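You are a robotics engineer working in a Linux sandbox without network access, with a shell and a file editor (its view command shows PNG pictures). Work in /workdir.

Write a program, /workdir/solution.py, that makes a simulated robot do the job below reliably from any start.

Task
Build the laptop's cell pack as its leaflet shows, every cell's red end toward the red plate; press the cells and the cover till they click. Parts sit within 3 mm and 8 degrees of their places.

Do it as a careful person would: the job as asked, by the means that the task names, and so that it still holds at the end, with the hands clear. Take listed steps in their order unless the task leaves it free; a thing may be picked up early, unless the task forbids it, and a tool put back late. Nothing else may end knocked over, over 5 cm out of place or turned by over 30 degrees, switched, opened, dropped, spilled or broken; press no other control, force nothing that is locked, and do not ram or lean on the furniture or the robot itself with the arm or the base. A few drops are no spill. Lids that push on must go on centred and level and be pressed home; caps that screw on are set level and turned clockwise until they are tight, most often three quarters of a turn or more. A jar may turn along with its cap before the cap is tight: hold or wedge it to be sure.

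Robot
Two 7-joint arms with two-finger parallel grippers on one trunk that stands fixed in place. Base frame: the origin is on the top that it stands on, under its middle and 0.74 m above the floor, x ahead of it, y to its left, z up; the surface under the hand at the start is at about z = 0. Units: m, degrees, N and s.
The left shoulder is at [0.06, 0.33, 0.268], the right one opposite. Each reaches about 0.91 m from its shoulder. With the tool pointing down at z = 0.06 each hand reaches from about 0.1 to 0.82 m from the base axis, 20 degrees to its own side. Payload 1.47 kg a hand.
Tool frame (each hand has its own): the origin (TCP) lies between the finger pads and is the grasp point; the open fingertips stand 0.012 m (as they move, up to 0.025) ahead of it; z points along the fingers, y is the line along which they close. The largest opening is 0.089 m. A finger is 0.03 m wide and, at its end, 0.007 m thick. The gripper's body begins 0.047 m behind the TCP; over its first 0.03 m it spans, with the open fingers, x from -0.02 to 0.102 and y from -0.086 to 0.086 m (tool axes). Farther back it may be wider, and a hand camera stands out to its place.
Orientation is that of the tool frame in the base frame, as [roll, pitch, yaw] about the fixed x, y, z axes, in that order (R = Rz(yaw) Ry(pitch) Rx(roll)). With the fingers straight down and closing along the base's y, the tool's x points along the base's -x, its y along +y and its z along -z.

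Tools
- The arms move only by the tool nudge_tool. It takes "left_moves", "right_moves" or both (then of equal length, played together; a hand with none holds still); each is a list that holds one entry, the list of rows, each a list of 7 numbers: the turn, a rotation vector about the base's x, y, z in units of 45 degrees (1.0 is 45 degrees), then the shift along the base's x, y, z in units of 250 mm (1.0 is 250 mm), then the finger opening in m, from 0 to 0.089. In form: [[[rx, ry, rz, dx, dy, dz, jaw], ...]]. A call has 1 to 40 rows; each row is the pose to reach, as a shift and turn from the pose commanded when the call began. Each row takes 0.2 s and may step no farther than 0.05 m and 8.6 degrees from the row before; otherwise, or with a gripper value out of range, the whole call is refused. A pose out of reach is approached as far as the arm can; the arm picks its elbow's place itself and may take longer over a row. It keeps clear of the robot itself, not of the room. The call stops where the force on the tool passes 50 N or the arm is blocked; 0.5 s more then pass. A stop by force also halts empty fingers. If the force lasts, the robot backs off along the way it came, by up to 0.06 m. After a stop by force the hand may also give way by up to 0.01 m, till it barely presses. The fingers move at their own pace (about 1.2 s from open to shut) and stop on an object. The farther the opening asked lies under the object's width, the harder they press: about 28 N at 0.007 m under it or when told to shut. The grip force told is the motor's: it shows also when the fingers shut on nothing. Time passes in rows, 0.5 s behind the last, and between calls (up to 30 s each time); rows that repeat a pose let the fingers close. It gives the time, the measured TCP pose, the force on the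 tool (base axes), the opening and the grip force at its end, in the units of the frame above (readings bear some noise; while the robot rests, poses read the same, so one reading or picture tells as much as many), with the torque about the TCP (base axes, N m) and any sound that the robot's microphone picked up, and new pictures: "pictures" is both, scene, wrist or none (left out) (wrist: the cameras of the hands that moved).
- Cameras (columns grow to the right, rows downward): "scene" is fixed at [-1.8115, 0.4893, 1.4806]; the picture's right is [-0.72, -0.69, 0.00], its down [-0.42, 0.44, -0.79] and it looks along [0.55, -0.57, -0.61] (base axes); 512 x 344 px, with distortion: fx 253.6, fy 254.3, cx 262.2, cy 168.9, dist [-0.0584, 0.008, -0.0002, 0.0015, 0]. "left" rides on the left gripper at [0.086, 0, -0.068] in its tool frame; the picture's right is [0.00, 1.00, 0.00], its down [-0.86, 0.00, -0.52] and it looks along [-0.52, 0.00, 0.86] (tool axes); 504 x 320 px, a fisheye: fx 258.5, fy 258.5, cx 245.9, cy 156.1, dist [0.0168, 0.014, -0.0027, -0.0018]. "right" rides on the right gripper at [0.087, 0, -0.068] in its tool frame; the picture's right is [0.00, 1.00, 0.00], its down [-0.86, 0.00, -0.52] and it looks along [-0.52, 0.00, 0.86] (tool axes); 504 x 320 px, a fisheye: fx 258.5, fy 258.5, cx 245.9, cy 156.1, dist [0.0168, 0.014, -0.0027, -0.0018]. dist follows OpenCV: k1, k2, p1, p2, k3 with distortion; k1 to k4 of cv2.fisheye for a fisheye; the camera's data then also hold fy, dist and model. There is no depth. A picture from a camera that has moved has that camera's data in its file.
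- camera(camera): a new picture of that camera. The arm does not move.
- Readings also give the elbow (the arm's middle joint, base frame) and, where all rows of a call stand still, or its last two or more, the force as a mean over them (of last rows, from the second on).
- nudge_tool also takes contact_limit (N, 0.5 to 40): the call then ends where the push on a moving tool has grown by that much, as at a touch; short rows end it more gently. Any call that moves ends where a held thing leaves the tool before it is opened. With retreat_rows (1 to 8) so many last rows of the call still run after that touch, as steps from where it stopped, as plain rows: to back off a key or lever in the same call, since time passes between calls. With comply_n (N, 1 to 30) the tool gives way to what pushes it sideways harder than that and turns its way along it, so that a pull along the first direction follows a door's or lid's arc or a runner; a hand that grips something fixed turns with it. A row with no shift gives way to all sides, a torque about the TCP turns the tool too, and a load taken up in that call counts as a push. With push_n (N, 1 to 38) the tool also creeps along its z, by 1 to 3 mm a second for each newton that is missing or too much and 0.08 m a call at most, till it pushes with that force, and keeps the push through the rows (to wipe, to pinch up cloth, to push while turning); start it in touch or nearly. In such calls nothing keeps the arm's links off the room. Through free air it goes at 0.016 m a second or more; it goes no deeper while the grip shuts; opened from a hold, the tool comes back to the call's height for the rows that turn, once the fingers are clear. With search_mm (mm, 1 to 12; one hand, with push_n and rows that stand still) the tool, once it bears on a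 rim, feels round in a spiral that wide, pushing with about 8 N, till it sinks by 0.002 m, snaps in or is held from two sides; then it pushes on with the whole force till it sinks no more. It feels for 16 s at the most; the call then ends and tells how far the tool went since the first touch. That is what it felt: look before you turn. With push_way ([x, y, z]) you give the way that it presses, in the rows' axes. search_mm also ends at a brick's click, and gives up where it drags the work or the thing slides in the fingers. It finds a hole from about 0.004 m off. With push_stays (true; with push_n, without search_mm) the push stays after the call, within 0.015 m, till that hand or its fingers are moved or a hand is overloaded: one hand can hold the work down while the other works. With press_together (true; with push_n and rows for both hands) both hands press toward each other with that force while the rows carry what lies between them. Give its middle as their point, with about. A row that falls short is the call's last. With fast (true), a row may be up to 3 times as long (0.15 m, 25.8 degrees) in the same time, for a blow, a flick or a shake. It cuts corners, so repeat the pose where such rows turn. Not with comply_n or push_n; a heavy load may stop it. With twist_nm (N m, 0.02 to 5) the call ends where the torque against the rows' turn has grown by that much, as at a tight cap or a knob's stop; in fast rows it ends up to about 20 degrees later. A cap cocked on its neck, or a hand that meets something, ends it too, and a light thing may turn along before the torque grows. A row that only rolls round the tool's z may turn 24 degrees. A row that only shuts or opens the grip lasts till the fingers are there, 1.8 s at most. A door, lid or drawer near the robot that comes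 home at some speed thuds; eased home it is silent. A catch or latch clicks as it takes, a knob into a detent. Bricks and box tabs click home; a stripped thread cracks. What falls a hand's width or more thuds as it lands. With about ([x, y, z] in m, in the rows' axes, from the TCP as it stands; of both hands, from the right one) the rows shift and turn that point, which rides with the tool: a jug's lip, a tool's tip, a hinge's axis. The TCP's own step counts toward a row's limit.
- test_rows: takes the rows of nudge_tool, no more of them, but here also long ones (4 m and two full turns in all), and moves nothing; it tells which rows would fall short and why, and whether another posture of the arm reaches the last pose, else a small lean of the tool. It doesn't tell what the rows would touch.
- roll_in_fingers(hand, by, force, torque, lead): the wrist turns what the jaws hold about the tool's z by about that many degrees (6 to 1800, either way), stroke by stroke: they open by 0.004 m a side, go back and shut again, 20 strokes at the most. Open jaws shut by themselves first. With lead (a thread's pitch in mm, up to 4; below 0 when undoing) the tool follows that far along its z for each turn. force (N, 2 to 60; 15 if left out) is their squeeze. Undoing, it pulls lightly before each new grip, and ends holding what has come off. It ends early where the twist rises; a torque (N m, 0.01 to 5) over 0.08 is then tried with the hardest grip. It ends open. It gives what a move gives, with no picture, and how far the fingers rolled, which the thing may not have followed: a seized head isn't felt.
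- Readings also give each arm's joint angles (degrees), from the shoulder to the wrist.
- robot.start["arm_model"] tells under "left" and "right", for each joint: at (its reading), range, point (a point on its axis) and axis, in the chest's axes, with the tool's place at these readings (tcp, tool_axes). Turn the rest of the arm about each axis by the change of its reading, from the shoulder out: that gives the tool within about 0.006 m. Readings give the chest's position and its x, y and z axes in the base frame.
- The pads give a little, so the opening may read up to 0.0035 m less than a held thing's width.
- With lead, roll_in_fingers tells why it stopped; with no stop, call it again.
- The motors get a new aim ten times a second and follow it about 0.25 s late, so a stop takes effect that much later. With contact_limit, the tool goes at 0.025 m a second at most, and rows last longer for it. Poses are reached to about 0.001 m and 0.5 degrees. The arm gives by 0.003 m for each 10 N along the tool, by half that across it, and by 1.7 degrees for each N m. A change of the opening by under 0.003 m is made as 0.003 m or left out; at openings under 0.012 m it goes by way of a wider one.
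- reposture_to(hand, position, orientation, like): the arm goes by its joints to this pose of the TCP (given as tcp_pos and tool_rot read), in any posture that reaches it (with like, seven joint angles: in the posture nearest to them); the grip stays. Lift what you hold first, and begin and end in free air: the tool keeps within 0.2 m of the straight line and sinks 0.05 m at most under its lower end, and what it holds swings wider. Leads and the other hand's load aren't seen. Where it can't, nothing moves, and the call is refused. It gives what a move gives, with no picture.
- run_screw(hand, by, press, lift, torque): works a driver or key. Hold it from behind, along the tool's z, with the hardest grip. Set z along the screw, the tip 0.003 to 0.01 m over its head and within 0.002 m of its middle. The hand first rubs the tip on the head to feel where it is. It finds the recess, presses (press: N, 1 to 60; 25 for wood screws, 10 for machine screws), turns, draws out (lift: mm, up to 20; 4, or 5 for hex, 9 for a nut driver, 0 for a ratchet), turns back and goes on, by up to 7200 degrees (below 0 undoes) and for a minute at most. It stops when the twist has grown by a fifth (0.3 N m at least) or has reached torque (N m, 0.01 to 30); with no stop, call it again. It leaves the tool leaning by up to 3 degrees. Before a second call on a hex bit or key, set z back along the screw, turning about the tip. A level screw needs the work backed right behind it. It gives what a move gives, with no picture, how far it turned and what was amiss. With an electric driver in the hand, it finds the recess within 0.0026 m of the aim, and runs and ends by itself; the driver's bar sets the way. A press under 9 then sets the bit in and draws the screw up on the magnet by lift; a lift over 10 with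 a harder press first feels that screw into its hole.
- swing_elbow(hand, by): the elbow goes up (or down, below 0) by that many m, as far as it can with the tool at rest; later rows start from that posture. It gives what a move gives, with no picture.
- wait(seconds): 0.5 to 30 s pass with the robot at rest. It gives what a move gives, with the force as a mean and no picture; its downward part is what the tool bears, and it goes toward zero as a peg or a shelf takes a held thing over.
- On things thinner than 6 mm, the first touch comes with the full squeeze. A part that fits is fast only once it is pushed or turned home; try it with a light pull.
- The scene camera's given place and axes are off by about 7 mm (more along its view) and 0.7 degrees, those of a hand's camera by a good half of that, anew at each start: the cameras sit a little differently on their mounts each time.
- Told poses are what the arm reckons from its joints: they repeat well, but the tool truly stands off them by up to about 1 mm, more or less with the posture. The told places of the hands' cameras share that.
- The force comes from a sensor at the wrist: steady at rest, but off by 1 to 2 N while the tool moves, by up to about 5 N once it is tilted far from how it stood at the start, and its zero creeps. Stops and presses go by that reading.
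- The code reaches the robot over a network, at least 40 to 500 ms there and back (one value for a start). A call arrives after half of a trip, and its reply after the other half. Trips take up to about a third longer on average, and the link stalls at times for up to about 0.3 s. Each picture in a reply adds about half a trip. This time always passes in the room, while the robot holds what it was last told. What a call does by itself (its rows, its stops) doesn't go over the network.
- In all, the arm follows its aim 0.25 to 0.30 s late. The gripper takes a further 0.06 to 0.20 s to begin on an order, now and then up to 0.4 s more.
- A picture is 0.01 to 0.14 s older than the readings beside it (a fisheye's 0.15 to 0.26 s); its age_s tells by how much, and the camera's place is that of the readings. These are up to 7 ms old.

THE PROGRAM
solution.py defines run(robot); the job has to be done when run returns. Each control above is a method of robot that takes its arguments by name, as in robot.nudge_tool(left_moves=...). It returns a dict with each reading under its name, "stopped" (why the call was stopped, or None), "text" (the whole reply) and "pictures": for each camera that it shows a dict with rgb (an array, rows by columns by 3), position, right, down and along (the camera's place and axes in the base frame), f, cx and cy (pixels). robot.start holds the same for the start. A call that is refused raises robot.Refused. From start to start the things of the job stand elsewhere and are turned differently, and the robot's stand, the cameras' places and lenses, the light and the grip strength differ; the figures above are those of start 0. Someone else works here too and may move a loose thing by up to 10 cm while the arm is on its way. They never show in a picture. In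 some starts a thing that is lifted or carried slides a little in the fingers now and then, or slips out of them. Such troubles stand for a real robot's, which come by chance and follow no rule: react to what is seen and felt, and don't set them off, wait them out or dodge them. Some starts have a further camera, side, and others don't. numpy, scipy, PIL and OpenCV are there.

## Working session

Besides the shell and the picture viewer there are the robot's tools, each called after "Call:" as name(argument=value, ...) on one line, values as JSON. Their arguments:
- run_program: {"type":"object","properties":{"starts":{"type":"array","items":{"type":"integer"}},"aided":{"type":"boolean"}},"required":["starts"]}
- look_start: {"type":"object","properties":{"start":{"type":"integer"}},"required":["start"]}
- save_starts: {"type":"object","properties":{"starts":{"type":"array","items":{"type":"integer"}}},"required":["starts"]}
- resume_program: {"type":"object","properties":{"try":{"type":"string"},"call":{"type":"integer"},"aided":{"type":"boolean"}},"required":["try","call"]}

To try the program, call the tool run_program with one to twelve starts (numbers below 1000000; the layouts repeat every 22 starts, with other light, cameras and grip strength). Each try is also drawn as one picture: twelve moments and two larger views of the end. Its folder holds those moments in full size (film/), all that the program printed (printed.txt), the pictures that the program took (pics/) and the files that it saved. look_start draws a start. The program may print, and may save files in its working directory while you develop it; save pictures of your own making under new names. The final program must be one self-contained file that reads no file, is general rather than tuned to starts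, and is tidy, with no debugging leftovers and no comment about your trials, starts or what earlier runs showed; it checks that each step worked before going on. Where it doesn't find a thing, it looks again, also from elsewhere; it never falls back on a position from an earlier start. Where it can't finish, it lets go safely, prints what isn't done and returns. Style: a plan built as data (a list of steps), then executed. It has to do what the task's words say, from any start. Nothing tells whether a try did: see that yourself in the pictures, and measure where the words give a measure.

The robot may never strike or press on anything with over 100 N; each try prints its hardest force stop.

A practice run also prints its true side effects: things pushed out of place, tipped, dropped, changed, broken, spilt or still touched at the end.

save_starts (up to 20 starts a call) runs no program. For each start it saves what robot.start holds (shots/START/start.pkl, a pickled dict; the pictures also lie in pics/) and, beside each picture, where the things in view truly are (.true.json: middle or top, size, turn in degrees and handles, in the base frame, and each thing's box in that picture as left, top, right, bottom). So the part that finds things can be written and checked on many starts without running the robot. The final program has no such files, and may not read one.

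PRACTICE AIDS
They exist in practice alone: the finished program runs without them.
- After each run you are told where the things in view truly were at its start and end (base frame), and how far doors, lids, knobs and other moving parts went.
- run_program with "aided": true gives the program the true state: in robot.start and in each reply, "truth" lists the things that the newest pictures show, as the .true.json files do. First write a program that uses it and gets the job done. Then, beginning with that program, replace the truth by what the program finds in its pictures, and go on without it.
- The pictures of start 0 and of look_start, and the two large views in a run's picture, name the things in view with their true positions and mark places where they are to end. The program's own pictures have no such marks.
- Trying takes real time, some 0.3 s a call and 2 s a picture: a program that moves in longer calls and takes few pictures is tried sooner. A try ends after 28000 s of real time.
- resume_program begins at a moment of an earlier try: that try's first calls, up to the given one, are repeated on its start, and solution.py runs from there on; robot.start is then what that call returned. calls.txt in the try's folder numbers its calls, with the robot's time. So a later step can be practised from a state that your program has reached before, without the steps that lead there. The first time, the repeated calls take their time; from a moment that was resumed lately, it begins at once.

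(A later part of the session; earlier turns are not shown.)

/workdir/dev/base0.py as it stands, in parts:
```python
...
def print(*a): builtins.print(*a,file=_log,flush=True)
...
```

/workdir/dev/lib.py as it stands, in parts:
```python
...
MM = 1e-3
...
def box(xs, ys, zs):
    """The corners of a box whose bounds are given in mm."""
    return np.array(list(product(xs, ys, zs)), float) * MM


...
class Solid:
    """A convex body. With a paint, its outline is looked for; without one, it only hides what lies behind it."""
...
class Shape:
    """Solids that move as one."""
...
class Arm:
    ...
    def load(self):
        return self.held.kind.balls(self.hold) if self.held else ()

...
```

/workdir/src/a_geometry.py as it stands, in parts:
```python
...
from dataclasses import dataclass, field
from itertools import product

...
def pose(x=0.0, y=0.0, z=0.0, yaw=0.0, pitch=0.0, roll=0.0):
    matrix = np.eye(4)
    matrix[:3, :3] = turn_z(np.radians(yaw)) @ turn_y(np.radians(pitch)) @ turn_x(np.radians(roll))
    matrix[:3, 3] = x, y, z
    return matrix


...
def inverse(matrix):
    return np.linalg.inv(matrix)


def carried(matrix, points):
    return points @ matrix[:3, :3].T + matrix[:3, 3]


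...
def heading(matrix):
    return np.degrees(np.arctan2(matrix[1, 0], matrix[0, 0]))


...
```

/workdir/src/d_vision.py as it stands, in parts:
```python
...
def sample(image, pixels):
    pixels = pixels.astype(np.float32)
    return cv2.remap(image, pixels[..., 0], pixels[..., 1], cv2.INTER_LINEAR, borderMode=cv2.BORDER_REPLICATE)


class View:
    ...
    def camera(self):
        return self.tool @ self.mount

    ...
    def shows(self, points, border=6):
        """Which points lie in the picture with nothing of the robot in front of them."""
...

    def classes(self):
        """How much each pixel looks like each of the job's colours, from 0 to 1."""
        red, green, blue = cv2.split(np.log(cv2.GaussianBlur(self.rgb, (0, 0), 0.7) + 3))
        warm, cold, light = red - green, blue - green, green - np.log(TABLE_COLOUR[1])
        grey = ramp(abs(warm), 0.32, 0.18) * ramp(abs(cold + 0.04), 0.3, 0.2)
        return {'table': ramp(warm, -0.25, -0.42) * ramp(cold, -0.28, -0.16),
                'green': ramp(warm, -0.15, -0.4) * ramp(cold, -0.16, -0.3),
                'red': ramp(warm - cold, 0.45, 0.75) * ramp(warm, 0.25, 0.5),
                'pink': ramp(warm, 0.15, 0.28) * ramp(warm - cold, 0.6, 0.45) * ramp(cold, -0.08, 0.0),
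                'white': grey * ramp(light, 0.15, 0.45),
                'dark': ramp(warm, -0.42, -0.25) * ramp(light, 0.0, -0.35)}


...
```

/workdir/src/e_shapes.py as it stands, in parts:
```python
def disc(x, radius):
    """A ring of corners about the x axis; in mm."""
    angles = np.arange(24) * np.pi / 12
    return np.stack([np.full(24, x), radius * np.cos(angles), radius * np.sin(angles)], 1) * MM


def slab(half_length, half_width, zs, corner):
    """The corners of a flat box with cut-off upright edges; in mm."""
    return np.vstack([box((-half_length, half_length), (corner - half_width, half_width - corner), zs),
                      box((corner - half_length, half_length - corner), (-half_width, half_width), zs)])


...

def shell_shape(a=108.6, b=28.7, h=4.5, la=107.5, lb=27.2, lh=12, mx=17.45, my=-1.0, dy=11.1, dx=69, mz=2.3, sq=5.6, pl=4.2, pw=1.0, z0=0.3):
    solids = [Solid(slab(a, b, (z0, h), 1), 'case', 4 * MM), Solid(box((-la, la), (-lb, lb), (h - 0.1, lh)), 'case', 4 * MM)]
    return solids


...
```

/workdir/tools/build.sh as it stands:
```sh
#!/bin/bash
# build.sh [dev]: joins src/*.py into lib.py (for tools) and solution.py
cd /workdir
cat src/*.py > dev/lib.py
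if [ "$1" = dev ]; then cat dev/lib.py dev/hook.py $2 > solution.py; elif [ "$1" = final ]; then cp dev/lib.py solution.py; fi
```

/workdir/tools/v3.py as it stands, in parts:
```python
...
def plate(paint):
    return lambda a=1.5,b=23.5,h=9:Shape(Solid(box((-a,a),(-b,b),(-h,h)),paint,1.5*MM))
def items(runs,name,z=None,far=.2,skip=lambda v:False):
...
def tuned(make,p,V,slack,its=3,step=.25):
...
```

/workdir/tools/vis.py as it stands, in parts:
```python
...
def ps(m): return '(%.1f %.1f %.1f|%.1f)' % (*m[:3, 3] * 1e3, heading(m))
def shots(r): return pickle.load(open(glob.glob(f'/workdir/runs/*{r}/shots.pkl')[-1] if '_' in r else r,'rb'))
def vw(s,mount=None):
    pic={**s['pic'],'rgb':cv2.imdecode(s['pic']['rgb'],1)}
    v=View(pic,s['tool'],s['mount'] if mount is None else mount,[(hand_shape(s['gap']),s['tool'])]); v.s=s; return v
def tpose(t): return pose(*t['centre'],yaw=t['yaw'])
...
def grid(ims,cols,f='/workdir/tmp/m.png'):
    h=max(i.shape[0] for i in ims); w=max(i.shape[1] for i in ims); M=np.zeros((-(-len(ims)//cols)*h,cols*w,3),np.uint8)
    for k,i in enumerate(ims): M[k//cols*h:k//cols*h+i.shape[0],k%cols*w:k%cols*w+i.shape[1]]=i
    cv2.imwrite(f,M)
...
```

View /workdir/tmp/m.png

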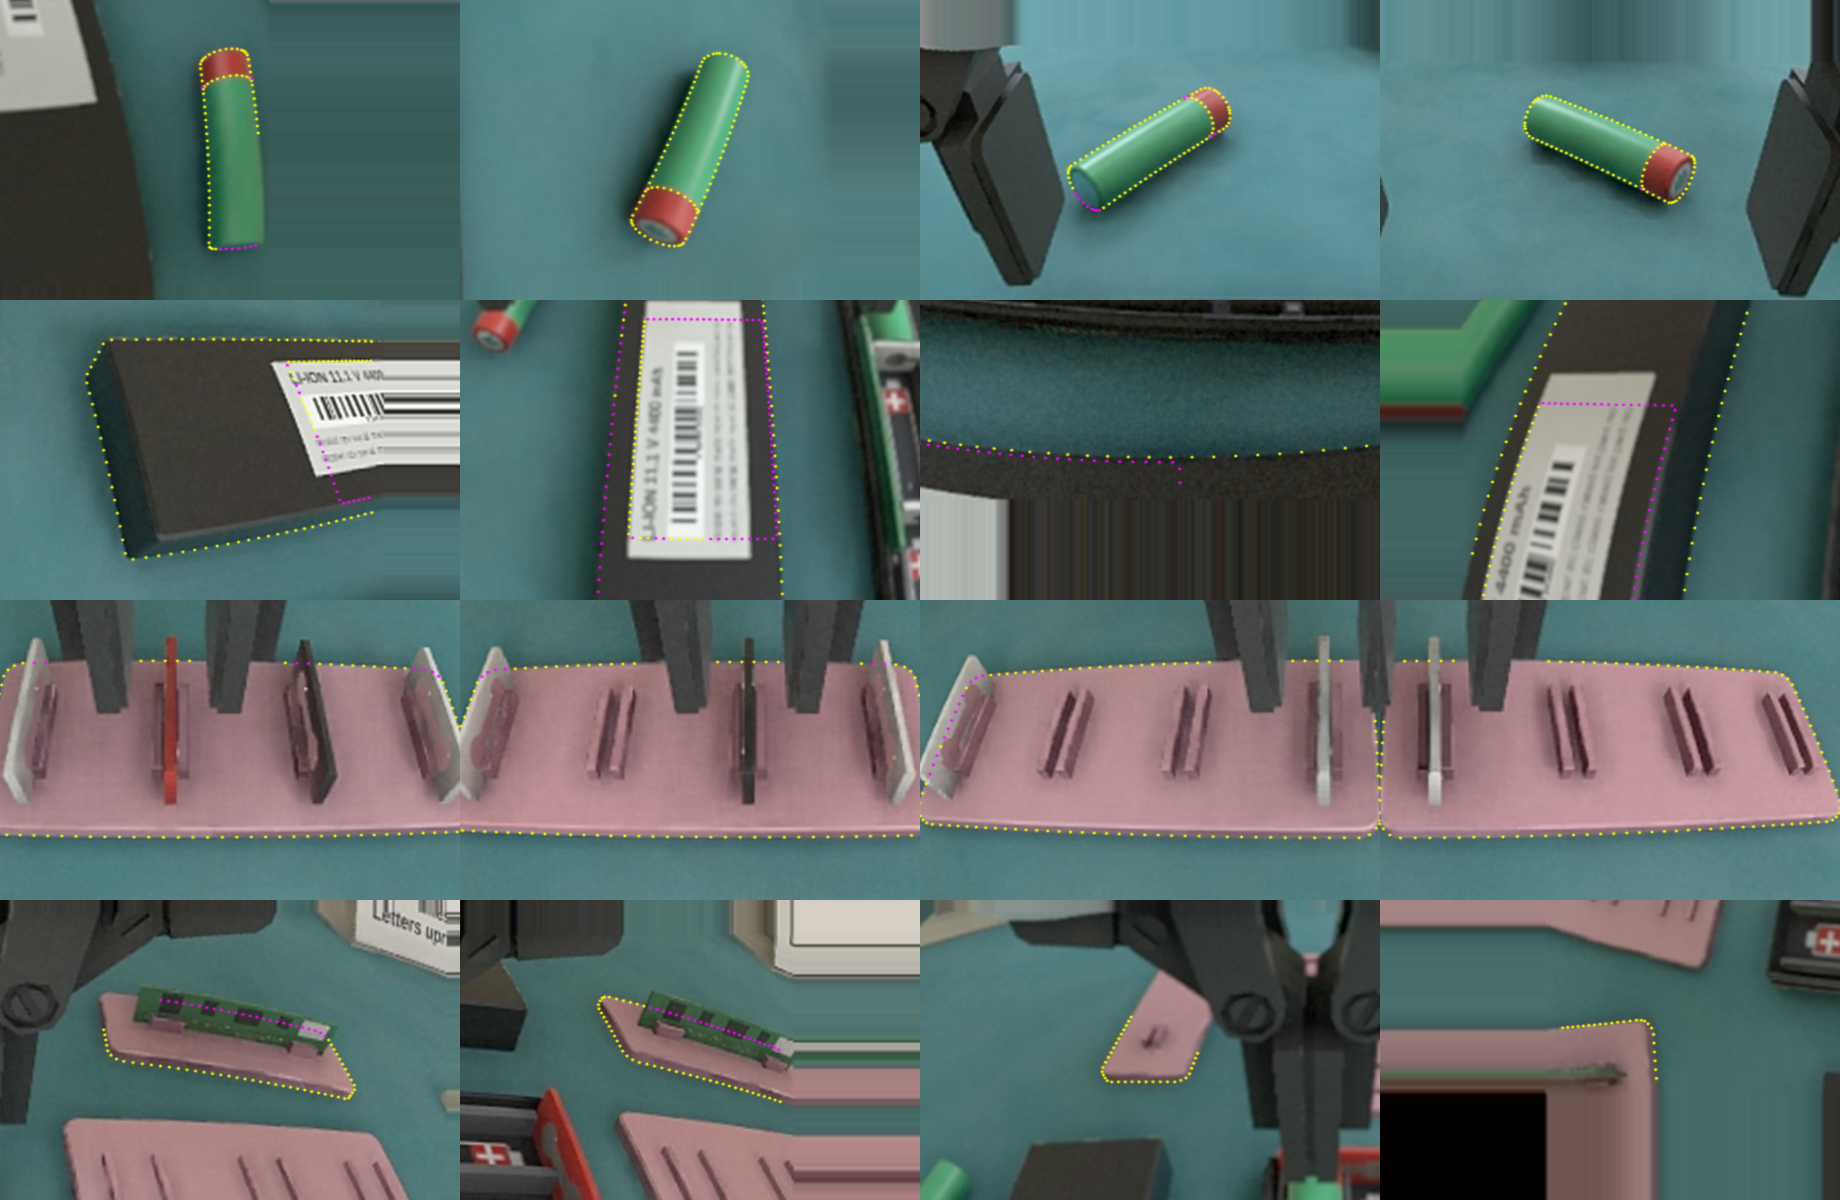

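```bash
cd /workdir && cat > tools/v4.py <<'E'
from v3 import *
R=['009_start17','010_start17','012_start17','006_start11','006_start17','006_start19','007_start19']; flat=[3,3,0,0,0,3]
ims=tuned(cover,dict(a=108.5,b=28.7,h=10,lx=0,ly=0,la=54.5,lb=18),items(R,'cover',.01,.2)[::2],flat,4)
def board(a=48,b=.8,h=9): return Shape(Solid(box((-a,a),(-b,b),(-h,h)),'green',2*MM))
ims+=tuned(board,dict(a=48,b=.8,h=9),items(R,'guard',None,.3),[3,2,1,0,0,3],3)
for c in('red','white','black'):
    i=tuned(plate(c),dict(a=1.5,b=23.5,h=9),items(R[:2],c+' contact',None,.2,lambda v:v.s['gap']<.01),[2,3,1,0,0,3],3)
    ims+=i[:3]
grid(ims,4)
E
python3 tools/v4.py
```

```text
34 {'a': 108.37, 'b': 28.58, 'h': 9.97, 'lx': -0.04, 'ly': 0.61, 'la': 54.5, 'lb': 18.5} 1.24 [  0.02  -0.63   0.    -0.23   0.66 135.13] [ 2.08  0.83  0.    0.26  0.19 67.52]
34 {'a': 108.08, 'b': 28.17, 'h': 9.69, 'lx': -0.09, 'ly': 0.58, 'la': 54.37, 'lb': 19.08} 0.345 [ -0.01   0.     0.    -0.     0.89 151.68] [ 0.09  0.05  0.    0.01  0.06 55.11]
37 {'a': 48.0, 'b': 0.85, 'h': 9.01} 0.621 [ 0.13  0.13 -0.03 -0.17  0.38 48.7 ] [ 0.37  0.58  0.11  0.4   0.39 48.17]
36 {'a': 47.98, 'b': 0.91, 'h': 9.0} 0.502 [-0.03  0.   -0.04 -0.03  0.73 86.06] [ 0.18  0.16  0.09  0.22  0.17 29.21]
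3 {'a': 1.3, 'b': 23.45, 'h': 8.62} 0.488 [-0.22 -0.18 -0.15  0.14  0.37 52.62] [ 0.62  0.57  0.2   0.19  0.4  35.1 ]
3 {'a': 1.37, 'b': 23.29, 'h': 8.49} 0.431 [ 0.01  0.03 -0.07 -0.01  0.89 92.  ] [0.02 0.09 0.13 0.   0.06 0.  ]
18 {'a': 1.18, 'b': 23.44, 'h': 8.99} 0.638 [ 0.28  0.13 -0.24  0.    0.61 73.95] [ 0.47  0.76  0.26  0.24  0.31 36.07]
18 {'a': 1.28, 'b': 23.44, 'h': 8.66} 0.627 [ 0.    0.06  0.03 -0.02  0.79 88.28] [ 0.12  0.11  0.23  0.13  0.1  10.54]
4 {'a': 1.38, 'b': 23.48, 'h': 9.14} 0.776 [-0.1  -0.48 -0.08 -0.03  0.29 37.6 ] [ 0.9   0.69  0.16  0.23  0.36 46.05]
4 {'a': 1.3, 'b': 23.43, 'h': 9.54} 0.686 [ 0.04 -0.09 -0.04  0.06  0.71 94.  ] [0.05 0.13 0.16 0.06 0.14 0.  ]
```

View /workdir/tmp/m.png

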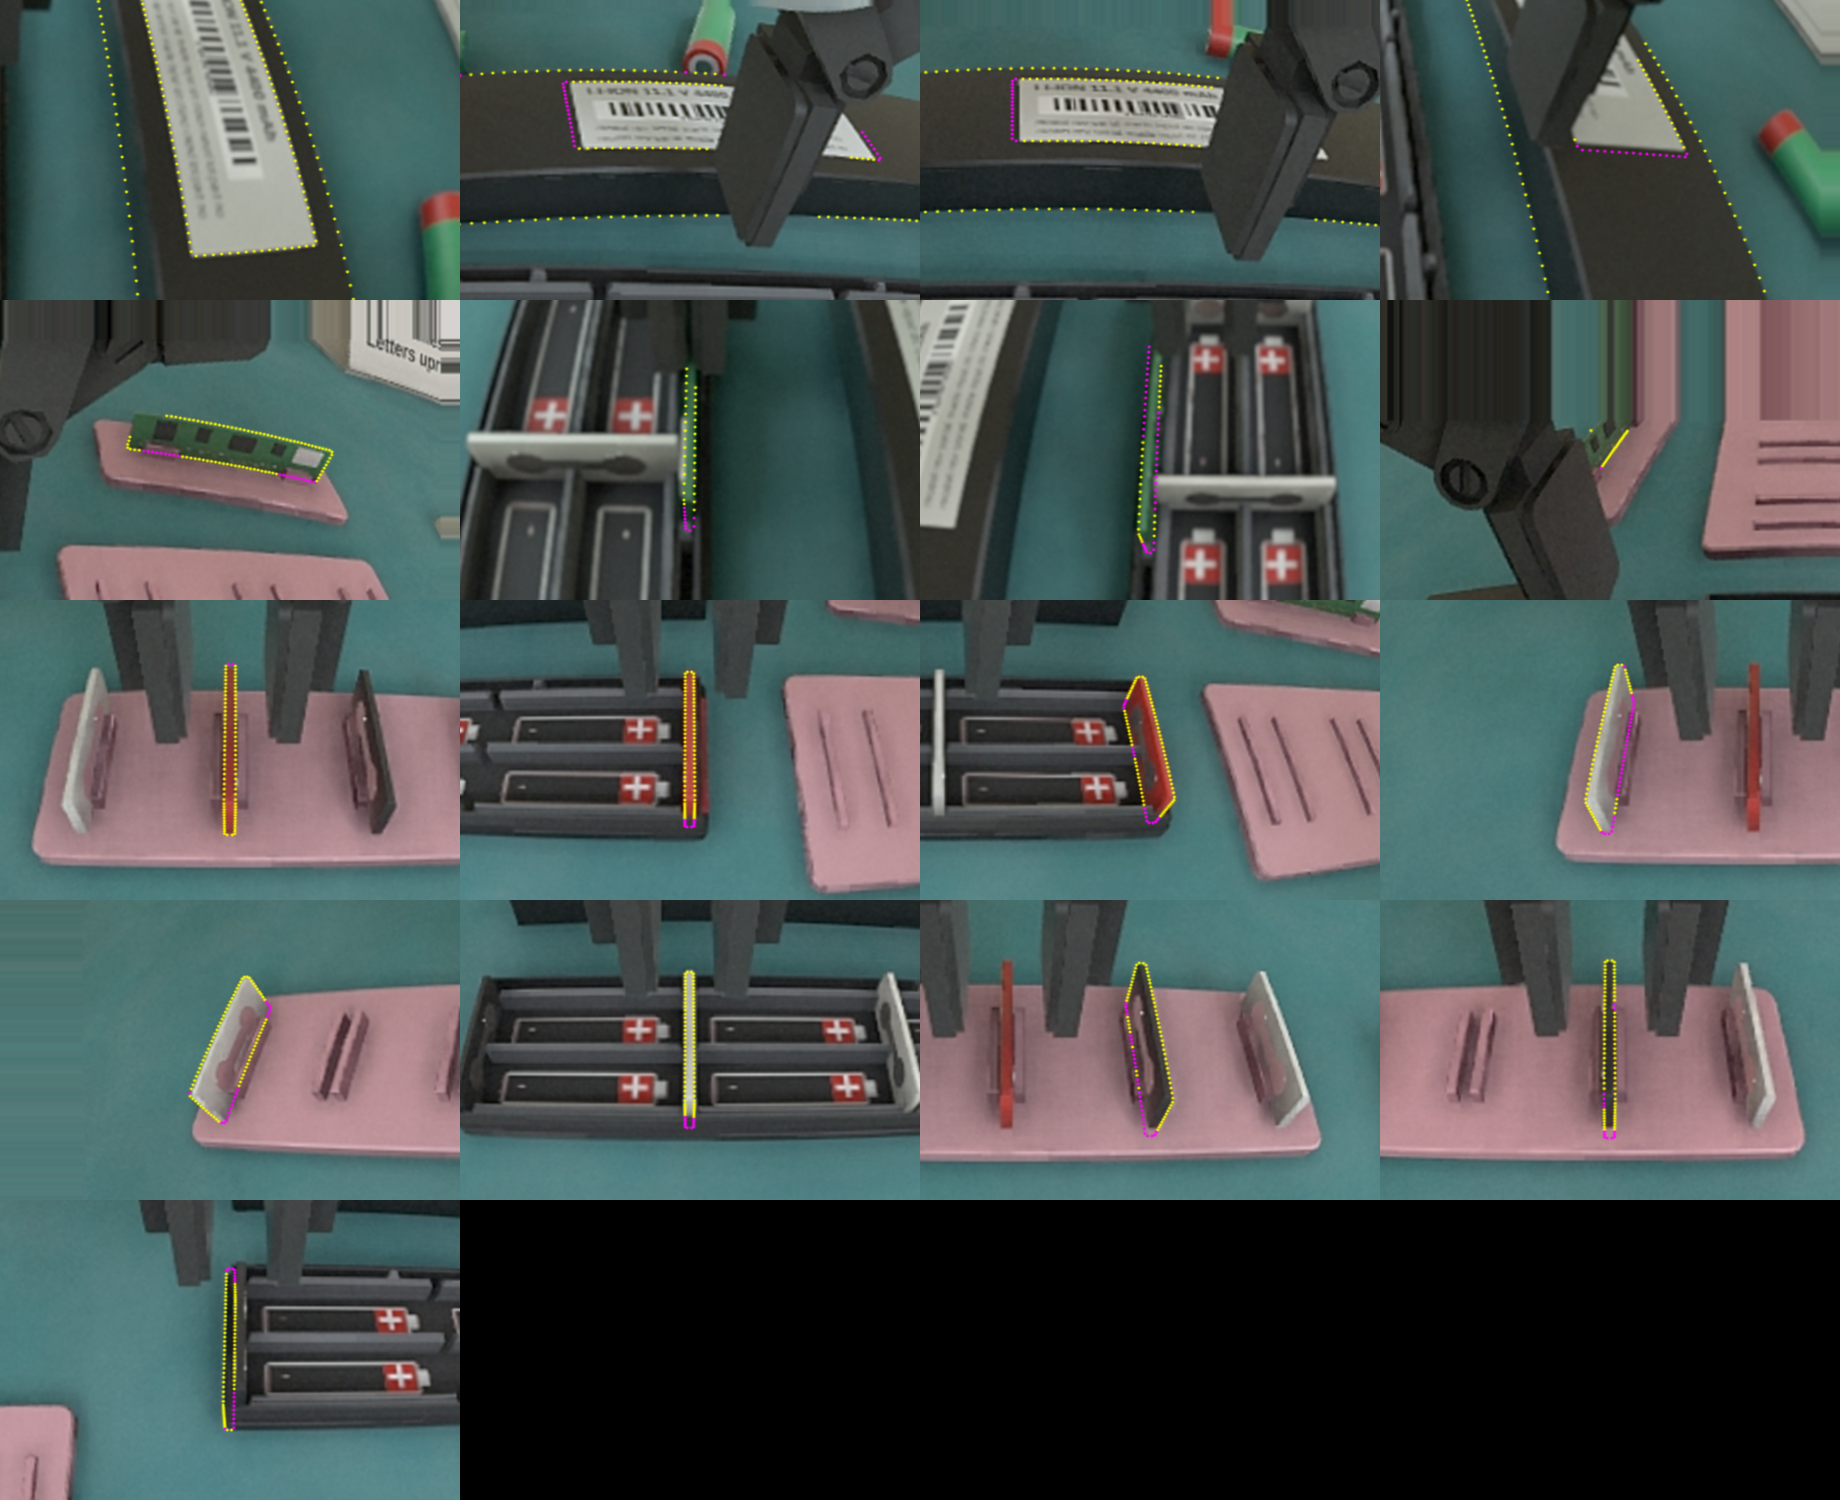

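```bash
cd /workdir && python3 - <<'E'
s=open('src/e_shapes.py').read()
s=s[:s.index('def shell_shape')]
s+='''# ---------------------------------------------------------------- the things on the table

@dataclass(eq=False)
class Kind:
    """A kind of thing, its length along x. The pattern lists (colour, is it there, xs, ys) as seen from above at
    the level; size and pattern are in mm."""
    name: str
    size: tuple
    shape: Shape
    height: float = 0.0
    pattern: tuple = ()
    level: float = 0.0
    yaws: range = range(0)

    @property
    def corners(self):
        length, width, height = self.size
        return box((-length / 2, length / 2), (-width / 2, width / 2), np.array([0, height]) - self.height / MM)

    def balls(self, place):
        radius = np.hypot(*sorted(self.size)[:2]) / 2 * MM if self is not COVER else 0.016
        reach = np.maximum(np.array(self.size[:2]) / 2 * MM - 0.7 * radius, 0)
        spots = [np.linspace(-each, each, 1 + int(np.ceil(each / radius))) for each in reach]
        return tuple((*middle, radius) for middle in carried(place, np.array(list(product(*spots, [0.0])))))


@dataclass(eq=False)
class Part:
    kind: Kind
    place: np.ndarray
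    failed: list = field(default_factory=list)


def rim(colour, length, width, beyond):
    """Pattern rows that ask for another colour beyond each side of a rectangle."""
    along, across = np.linspace(-0.4, 0.4, 4) * length, (-width / 4, width / 4)
    return tuple(row for way in (1, -1) for row in ((colour, False, along, (way * (width / 2 + beyond),)),
                                                    (colour, False, (way * (length / 2 + beyond),), across)))


def shell_solids():
    solids = [Solid(slab(108.3, 28.95, (0, 4.7), 1), 'case', 4 * MM),
              Solid(box((-106.7, 106.7), (-26.8, 26.8), (4.6, 11.5)), 'case', 4 * MM)]
    solids += [Solid(box((-101.5, 101.5), (y - 1.2, y + 1.2), (2, 11))) for y in (20.2, -2, -24.2)]
    solids += [Solid(box((x - 0.7, x + 0.7), (-26.7, 26.7), (2, 11.4))) for x in (-106, 106)]
    return solids


def mark_solids():
    """The red squares with a white plus on the shell's floor."""
    solids = []
    for x, y in product((-51, 18, 87), (-11.9, 10.3)):
        middle = np.array([x, y, 2.2]) * MM
        solids += [Solid(middle + box((-5.4, 5.4), (-5.7, 5.7), (-0.03, -0.02)), 'red'),
                   Solid(middle + box((-4, 4), (-0.96, 0.96), (-0.01, 0)), 'white', 1.5 * MM),
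                   Solid(middle + box((-0.96, 0.96), (-4, 4), (-0.01, 0)), 'white', 1.5 * MM)]
    return solids


SHELL = Kind('shell', (218, 58, 12), Shape(*shell_solids()), level=8, yaws=range(0, 180, 4),
             pattern=(('dark', True, range(-100, 101, 25), (-24, 24)), ('table', False, (-102, 102), (-20, 0, 20)),
                      ('white', False, (-48, -16, 0, 16, 48), (-13, 13)), *rim('dark', 218, 58, 9)))
COVER = Kind('cover', (218, 58, 20), Shape(Solid(box((-109, 109), (-29, 29), (-10, 9.9))),
                                           Solid(box((-53.3, 53.3), (-19, 19), (10, 10.05)), 'white', 1.5 * MM)),
             10 * MM, level=18, yaws=range(0, 180, 4),
             pattern=(('dark', True, (-100, -80, -62), (-22, 0, 22)), ('dark', True, (62, 80, 100), (-22, 0, 22)),
                      ('white', True, (-48, -25, 0, 25, 48), (-14, 14)), *rim('white', 218, 58, 8)))
CELL = Kind('cell', (65, 18.4, 18.4),
            Shape(Solid(np.vstack([disc(-32.4, 8.7), disc(-32, 9.1), disc(21.9, 9.1)]), 'green'),
                  Solid(np.vstack([disc(21.9, 9.1), disc(31.6, 9.1), disc(32, 8.7)]), 'red')),
            9.2 * MM, level=10, yaws=range(0, 360, 10),
            pattern=(('green', True, (-26, -16, -6), (-4, 4)), ('green', True, (4, 14), (-4, 4)),
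                     ('red', True, (27,), (-3, 3)), ('green', False, (-20, 0, 15), (-16, 16)),
                     ('green', False, (-44, 30), (0,)), ('white', False, (-20, 0, 20), (-16, 16))))
PLATES = {paint: Kind(f'{paint} plate', (47, 2.8, 17.6),
                      Shape(Solid(box((-23.45, 23.45), (-1.35, 1.35), (-8.8, 8.8)), paint, 1.5 * MM)), 8.8 * MM)
          for paint in ('red', 'black', 'white')}
BOARD = Kind('guard board', (96, 2, 18), Shape(Solid(box((-48, 48), (-0.9, 0.9), (-9, 9)), 'green', 2 * MM)), 9 * MM)
PLATE_RACK = Kind('plate rack', (150, 60, 4), Shape(Solid(slab(75, 30, (0, 4), 3.5), 'pink', 4 * MM)),
                  level=4, yaws=range(0, 180, 5),
                  pattern=(('pink', True, (-70, -40, 0, 40, 70), (-25, 25)), ('table', False, (-70, 0, 70), (-25, 25)),
                           *rim('pink', 150, 60, 6)))
BOARD_RACK = Kind('board rack', (120, 44, 4), Shape(Solid(slab(60, 22.2, (0, 4), 3.5), 'pink', 4 * MM)),
                  level=4, yaws=range(0, 180, 5),
                  pattern=(('pink', True, (-55, -28, 0, 28, 55), (-17, 17)), ('table', False, (-55, 0, 55), (-17, 17)),
                           *rim('pink', 120, 44, 6)))
STAND = Kind('stand', (420, 193, 265),
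             Shape(Solid(np.vstack([box((-212, 212), (0, 195), (-50, 0)), box((-212, 212), (135, 140), (265,))]))),
             yaws=range(-130, -49, 2),
             pattern=(('white', True, range(-200, 201, 40), (8,)), ('table', True, range(-200, 201, 40), (-6,)),
                      ('table', True, (-225, 225), (0,)), ('white', True, (-198, 198), (10,))))


'''
open('src/e_shapes.py','w').write(s)
E
cat > src/f_finding.py <<'E'
# ---------------------------------------------------------------- finding things

PITCH = 3 * MM
TABLE_GRID = np.stack(np.meshgrid(np.arange(-0.06, 0.9, PITCH), np.arange(-0.9, 1.1, PITCH), 0.0, indexing='ij'),
                      -1)[:, :, 0]


def overhead(views, level, steepest=1.3):
    """A grid of points at a level above the table, and maps of the colours seen there (a half where unseen)."""
    eyes = np.array([view.camera[:3, 3] for view in views])
    low, high = (eyes[:, :2] - steepest * eyes[:, 2:]).min(0), (eyes[:, :2] + steepest * eyes[:, 2:]).max(0)
    rows, columns = (slice(*np.searchsorted(line, [low[k], high[k]]))
                     for k, line in enumerate((TABLE_GRID[:, 0, 0], TABLE_GRID[0, :, 1])))
    points = TABLE_GRID[rows, columns] + [0, 0, level]
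    total, maps = np.full(points.shape[:2], 1e-6, np.float32), {}
    for view, eye in zip(views, eyes):
        slant = np.linalg.norm(points[..., :2] - eye[:2], axis=-1) / eye[2]
        weight = np.float32((slant < steepest) * view.shows(points, 2) / (1 + slant ** 2) ** 3)
        pixels = view.pixels(points)
        total += weight
        for colour, image in view.classes.items():
            maps[colour] = maps.get(colour, 0.5e-6) + weight * sample(image, pixels)
    return points, {colour: cv2.GaussianBlur(each / total, (0, 0), 0.7) for colour, each in maps.items()}, total > 1e-5


def spot(views, kind, least=0.3, steepest=1.3):
    """The places where the colours match a kind's pattern, with their scores; the best first."""
    points, maps, seen = overhead(views, kind.level * MM, steepest)
    pad = int(max(kind.size) * MM / 2 / PITCH) + 10
    maps = {colour: cv2.copyMakeBorder(each, *[pad] * 4, cv2.BORDER_CONSTANT, value=0.5) for colour, each in maps.items()}
    best, yaws = np.zeros(seen.shape, np.float32), np.zeros(seen.shape)
    for yaw in kind.yaws:
        score = np.ones_like(best)
        for colour, wanted, xs, ys in kind.pattern:
            shifts = np.rint(carried(pose(yaw=yaw), box(xs, ys, [0]))[:, :2] / PITCH).astype(int) + pad
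            share = sum(maps[colour][i:i + seen.shape[0], j:j + seen.shape[1]] for i, j in shifts) / len(shifts)
            score *= share if wanted else 1 - 0.8 * share
        yaws[score > best] = yaw
        best = np.maximum(best, score)
    best *= seen
    found = []
    while best.max(initial=0) > least and len(found) < 12:
        peak = np.unravel_index(best.argmax(), best.shape)
        place = pose(*points[peak][:2], kind.height, yaws[peak])
        found.append((float(best[peak]), place))
        best[(abs(carried(inverse(place), points)[..., :2]) < np.array(kind.size[:2]) * MM * [0.6, 0.8]).all(-1)] = 0
    return found


E
sed -i 's/^    def classes(self):/    @cached_property\n    def classes(self):/' src/d_vision.py
sed -i 's/^from itertools import product/from functools import cached_property\nfrom itertools import product/' src/a_geometry.py
cat > tools/t2.py <<'E'
from vis import *
NAMES={SHELL:'shell',COVER:'cover',CELL:'lithium',PLATE_RACK:'plate rack',BOARD_RACK:'board rack',STAND:'leaflet'}
for r in sorted(glob.glob('runs/01[45]_*/shots.pkl')):
    A=pickle.load(open(r,'rb')); V=[vw(s) for s in A]
    T={(t['name'],*np.round(t['centre'][:2],2)):t for s in A for t in s['truth'] if 'centre' in t}.values()
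    t0=time.time(); st=spot(V,STAND,.15,2.0); o=r[5:-10]
    L=[t for t in T if 'leaflet' in t['name']]
    for sc,p in st:
        d=inverse(tpose(L[0])@pose(y=-.097))@p if L else p
        o+=' %.2f%s'%(sc,'[%.0f %.0f %.0f]'%(*d[:2,3]*1e3,heading(d)) if np.hypot(*d[:2,3])<.1 else ps(p))
    print(o)
    for v in V: v.covers+=[(STAND.shape,p) for sc,p in st if sc>.4]
    o='   '
    for k,n in list(NAMES.items())[:5]:
        tt=[t for t in T if n in t['name']]; best=[0]*len(tt); err=[0]*len(tt); fp=(0,)
        for i,v in enumerate(V):
            for sc,p in spot([v],k,.15):
                d=[np.hypot(*(p[:2,3]-t['centre'][:2])) for t in tt] or [1]; j=int(np.argmin(d)); a=abs((heading(p)-tt[j]['yaw']+(180 if k is CELL else 90))%(360 if k is CELL else 180)-(180 if k is CELL else 90)) if tt else 0
                if d[j]<.025 and a<20:
                    if sc>best[j]: best[j]=sc; err[j]=d[j]*1e3
                elif sc>fp[0]: fp=(sc,i,d[j]*1e3)
        o+=' %s %.2f e%.0f fp%s |'%(n[:5],min(best,default=-1),max(err,default=0),'%.2f v%d d%.0f'%fp if fp[0] else '-')
    print(o,'%.1fs'%(time.time()-t0),flush=True)
E
tools/build.sh; python3 tools/t2.py
```

```text
014_start0 0.85(519.0 -618.0 0.0|-90.0) 0.74[7 9 1] 0.26(525.0 -876.0 0.0|-88.0) 0.18(537.0 -366.0 0.0|-96.0)
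    shell 0.94 e6 fp0.52 v8 d169 | cover 0.98 e10 fp0.20 v7 d671 | lithi 0.45 e14 fp- | plate 0.90 e1 fp0.38 v0 d97 | board 0.80 e6 fp0.40 v1 d417 | 12.0s
014_start4 0.96(498.0 -309.0 0.0|-90.0) 0.80[-2 -1 -1] 0.45(501.0 -18.0 0.0|-92.0) 0.17(510.0 -561.0 0.0|-86.0) 0.15(-60.0 978.0 0.0|-92.0)
    shell 0.95 e4 fp0.47 v8 d112 | cover 0.91 e4 fp0.15 v8 d668 | lithi 0.70 e7 fp- | plate 0.87 e5 fp0.30 v7 d457 | board 0.74 e6 fp0.38 v3 d456 | 13.8s
015_start10 0.92[3 -2 -0] 0.40(498.0 -807.0 0.0|-90.0) 0.21(513.0 -453.0 0.0|-94.0) 0.17(549.0 177.0 0.0|-94.0) 0.17(135.0 -462.0 0.0|-52.0)
    shell 0.97 e1 fp0.50 v6 d175 | cover 0.99 e7 fp- | lithi 0.30 e12 fp0.37 v6 d7 | plate 0.89 e4 fp0.34 v4 d159 | board 0.88 e1 fp0.43 v5 d461 | 12.1s
015_start12 0.64(486.0 -699.0 0.0|-90.0) 0.56[-6 -3 -1] 0.22(-60.0 786.0 0.0|-92.0) 0.17(498.0 -420.0 0.0|-94.0) 0.16(-18.0 462.0 0.0|-76.0)
    shell 0.89 e10 fp0.51 v5 d137 | cover 0.97 e10 fp- | lithi 0.66 e12 fp- | plate 0.87 e1 fp0.42 v7 d444 | board 0.83 e11 fp0.45 v6 d494 | 10.0s
015_start14 0.86[7 -2 1] 0.60(501.0 -702.0 0.0|-90.0) 0.21(-60.0 789.0 0.0|-92.0) 0.18(513.0 105.0 0.0|-84.0) 0.17(537.0 -447.0 0.0|-102.0)
    shell 0.86 e11 fp0.51 v4 d149 | cover 0.96 e3 fp- | lithi 0.74 e6 fp- | plate 0.80 e3 fp0.32 v4 d168 | board 0.78 e3 fp0.45 v1 d428 | 9.6s
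015_start16 0.95[-2 -3 0] 0.94(495.0 -606.0 0.0|-90.0) 0.25(501.0 -858.0 0.0|-88.0) 0.22(-60.0 900.0 0.0|-92.0) 0.21(504.0 -225.0 0.0|-92.0) 0.17(339.0 -732.0 0.0|-96.0) 0.15(549.0 396.0 0.0|-96.0)
    shell 0.82 e12 fp0.57 v3 d218 | cover 0.96 e3 fp0.19 v7 d642 | lithi 0.73 e5 fp- | plate 0.77 e4 fp0.32 v7 d445 | board 0.81 e3 fp0.43 v1 d465 | 11.7s
015_start19 0.96[6 -1 0] 0.46(501.0 -753.0 0.0|-90.0) 0.21(513.0 -351.0 0.0|-94.0) 0.18(561.0 231.0 0.0|-96.0)
    shell 0.90 e2 fp0.52 v2 d154 | cover 0.98 e3 fp- | lithi 0.71 e7 fp- | plate 0.85 e5 fp0.31 v6 d422 | board 0.78 e4 fp0.43 v4 d480 | 9.3s
015_start2 0.94(507.0 -315.0 0.0|-90.0) 0.84(543.0 252.0 0.0|-86.0) 0.23(525.0 -60.0 0.0|-96.0) 0.17(519.0 -567.0 0.0|-86.0)
    shell 0.92 e3 fp0.47 v8 d671 | cover 0.96 e5 fp0.17 v6 d464 | lithi 0.74 e6 fp- | plate 0.87 e5 fp0.50 v8 d447 | board 0.77 e6 fp0.42 v3 d435 | 11.2s
015_start20 0.72[7 4 0] 0.61(501.0 -702.0 0.0|-90.0) 0.34(513.0 -450.0 0.0|-94.0) 0.17(-60.0 792.0 0.0|-92.0) 0.16(327.0 -825.0 0.0|-98.0)
    shell 0.96 e3 fp0.40 v4 d101 | cover 0.95 e4 fp0.16 v5 d598 | lithi 0.82 e9 fp- | plate 0.86 e8 fp0.33 v6 d431 | board 0.72 e1 fp0.38 v4 d422 | 8.6s
015_start6 0.93(498.0 -309.0 0.0|-90.0) 0.83(522.0 414.0 0.0|-94.0) 0.26(501.0 57.0 0.0|-92.0) 0.17(510.0 -561.0 0.0|-86.0) 0.15(-60.0 978.0 0.0|-92.0)
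    shell 0.91 e6 fp0.47 v8 d681 | cover 0.90 e5 fp0.15 v6 d679 | lithi 0.83 e14 fp- | plate 0.77 e6 fp0.34 v9 d437 | board 0.81 e9 fp0.45 v2 d516 | 10.2s
015_start7 0.76[-1 -3 -1] 0.53(495.0 -702.0 0.0|-90.0) 0.42(492.0 -441.0 0.0|-90.0) 0.20(-60.0 786.0 0.0|-92.0)
    shell 0.92 e9 fp0.45 v7 d171 | cover 0.98 e4 fp- | lithi 0.68 e11 fp- | plate 0.86 e2 fp0.32 v6 d436 | board 0.76 e7 fp0.50 v4 d448 | 9.2s
015_start9 0.92[3 -0 -1] 0.72(501.0 -696.0 0.0|-90.0) 0.19(-60.0 786.0 0.0|-92.0) 0.17(438.0 189.0 0.0|-72.0) 0.17(540.0 -432.0 0.0|-102.0) 0.15(606.0 219.0 0.0|-128.0)
    shell 0.89 e1 fp0.55 v7 d151 | cover 0.97 e6 fp- | lithi 0.79 e8 fp- | plate 0.94 e7 fp0.47 v4 d484 | board 0.80 e4 fp0.45 v5 d469 | 8.3s
```

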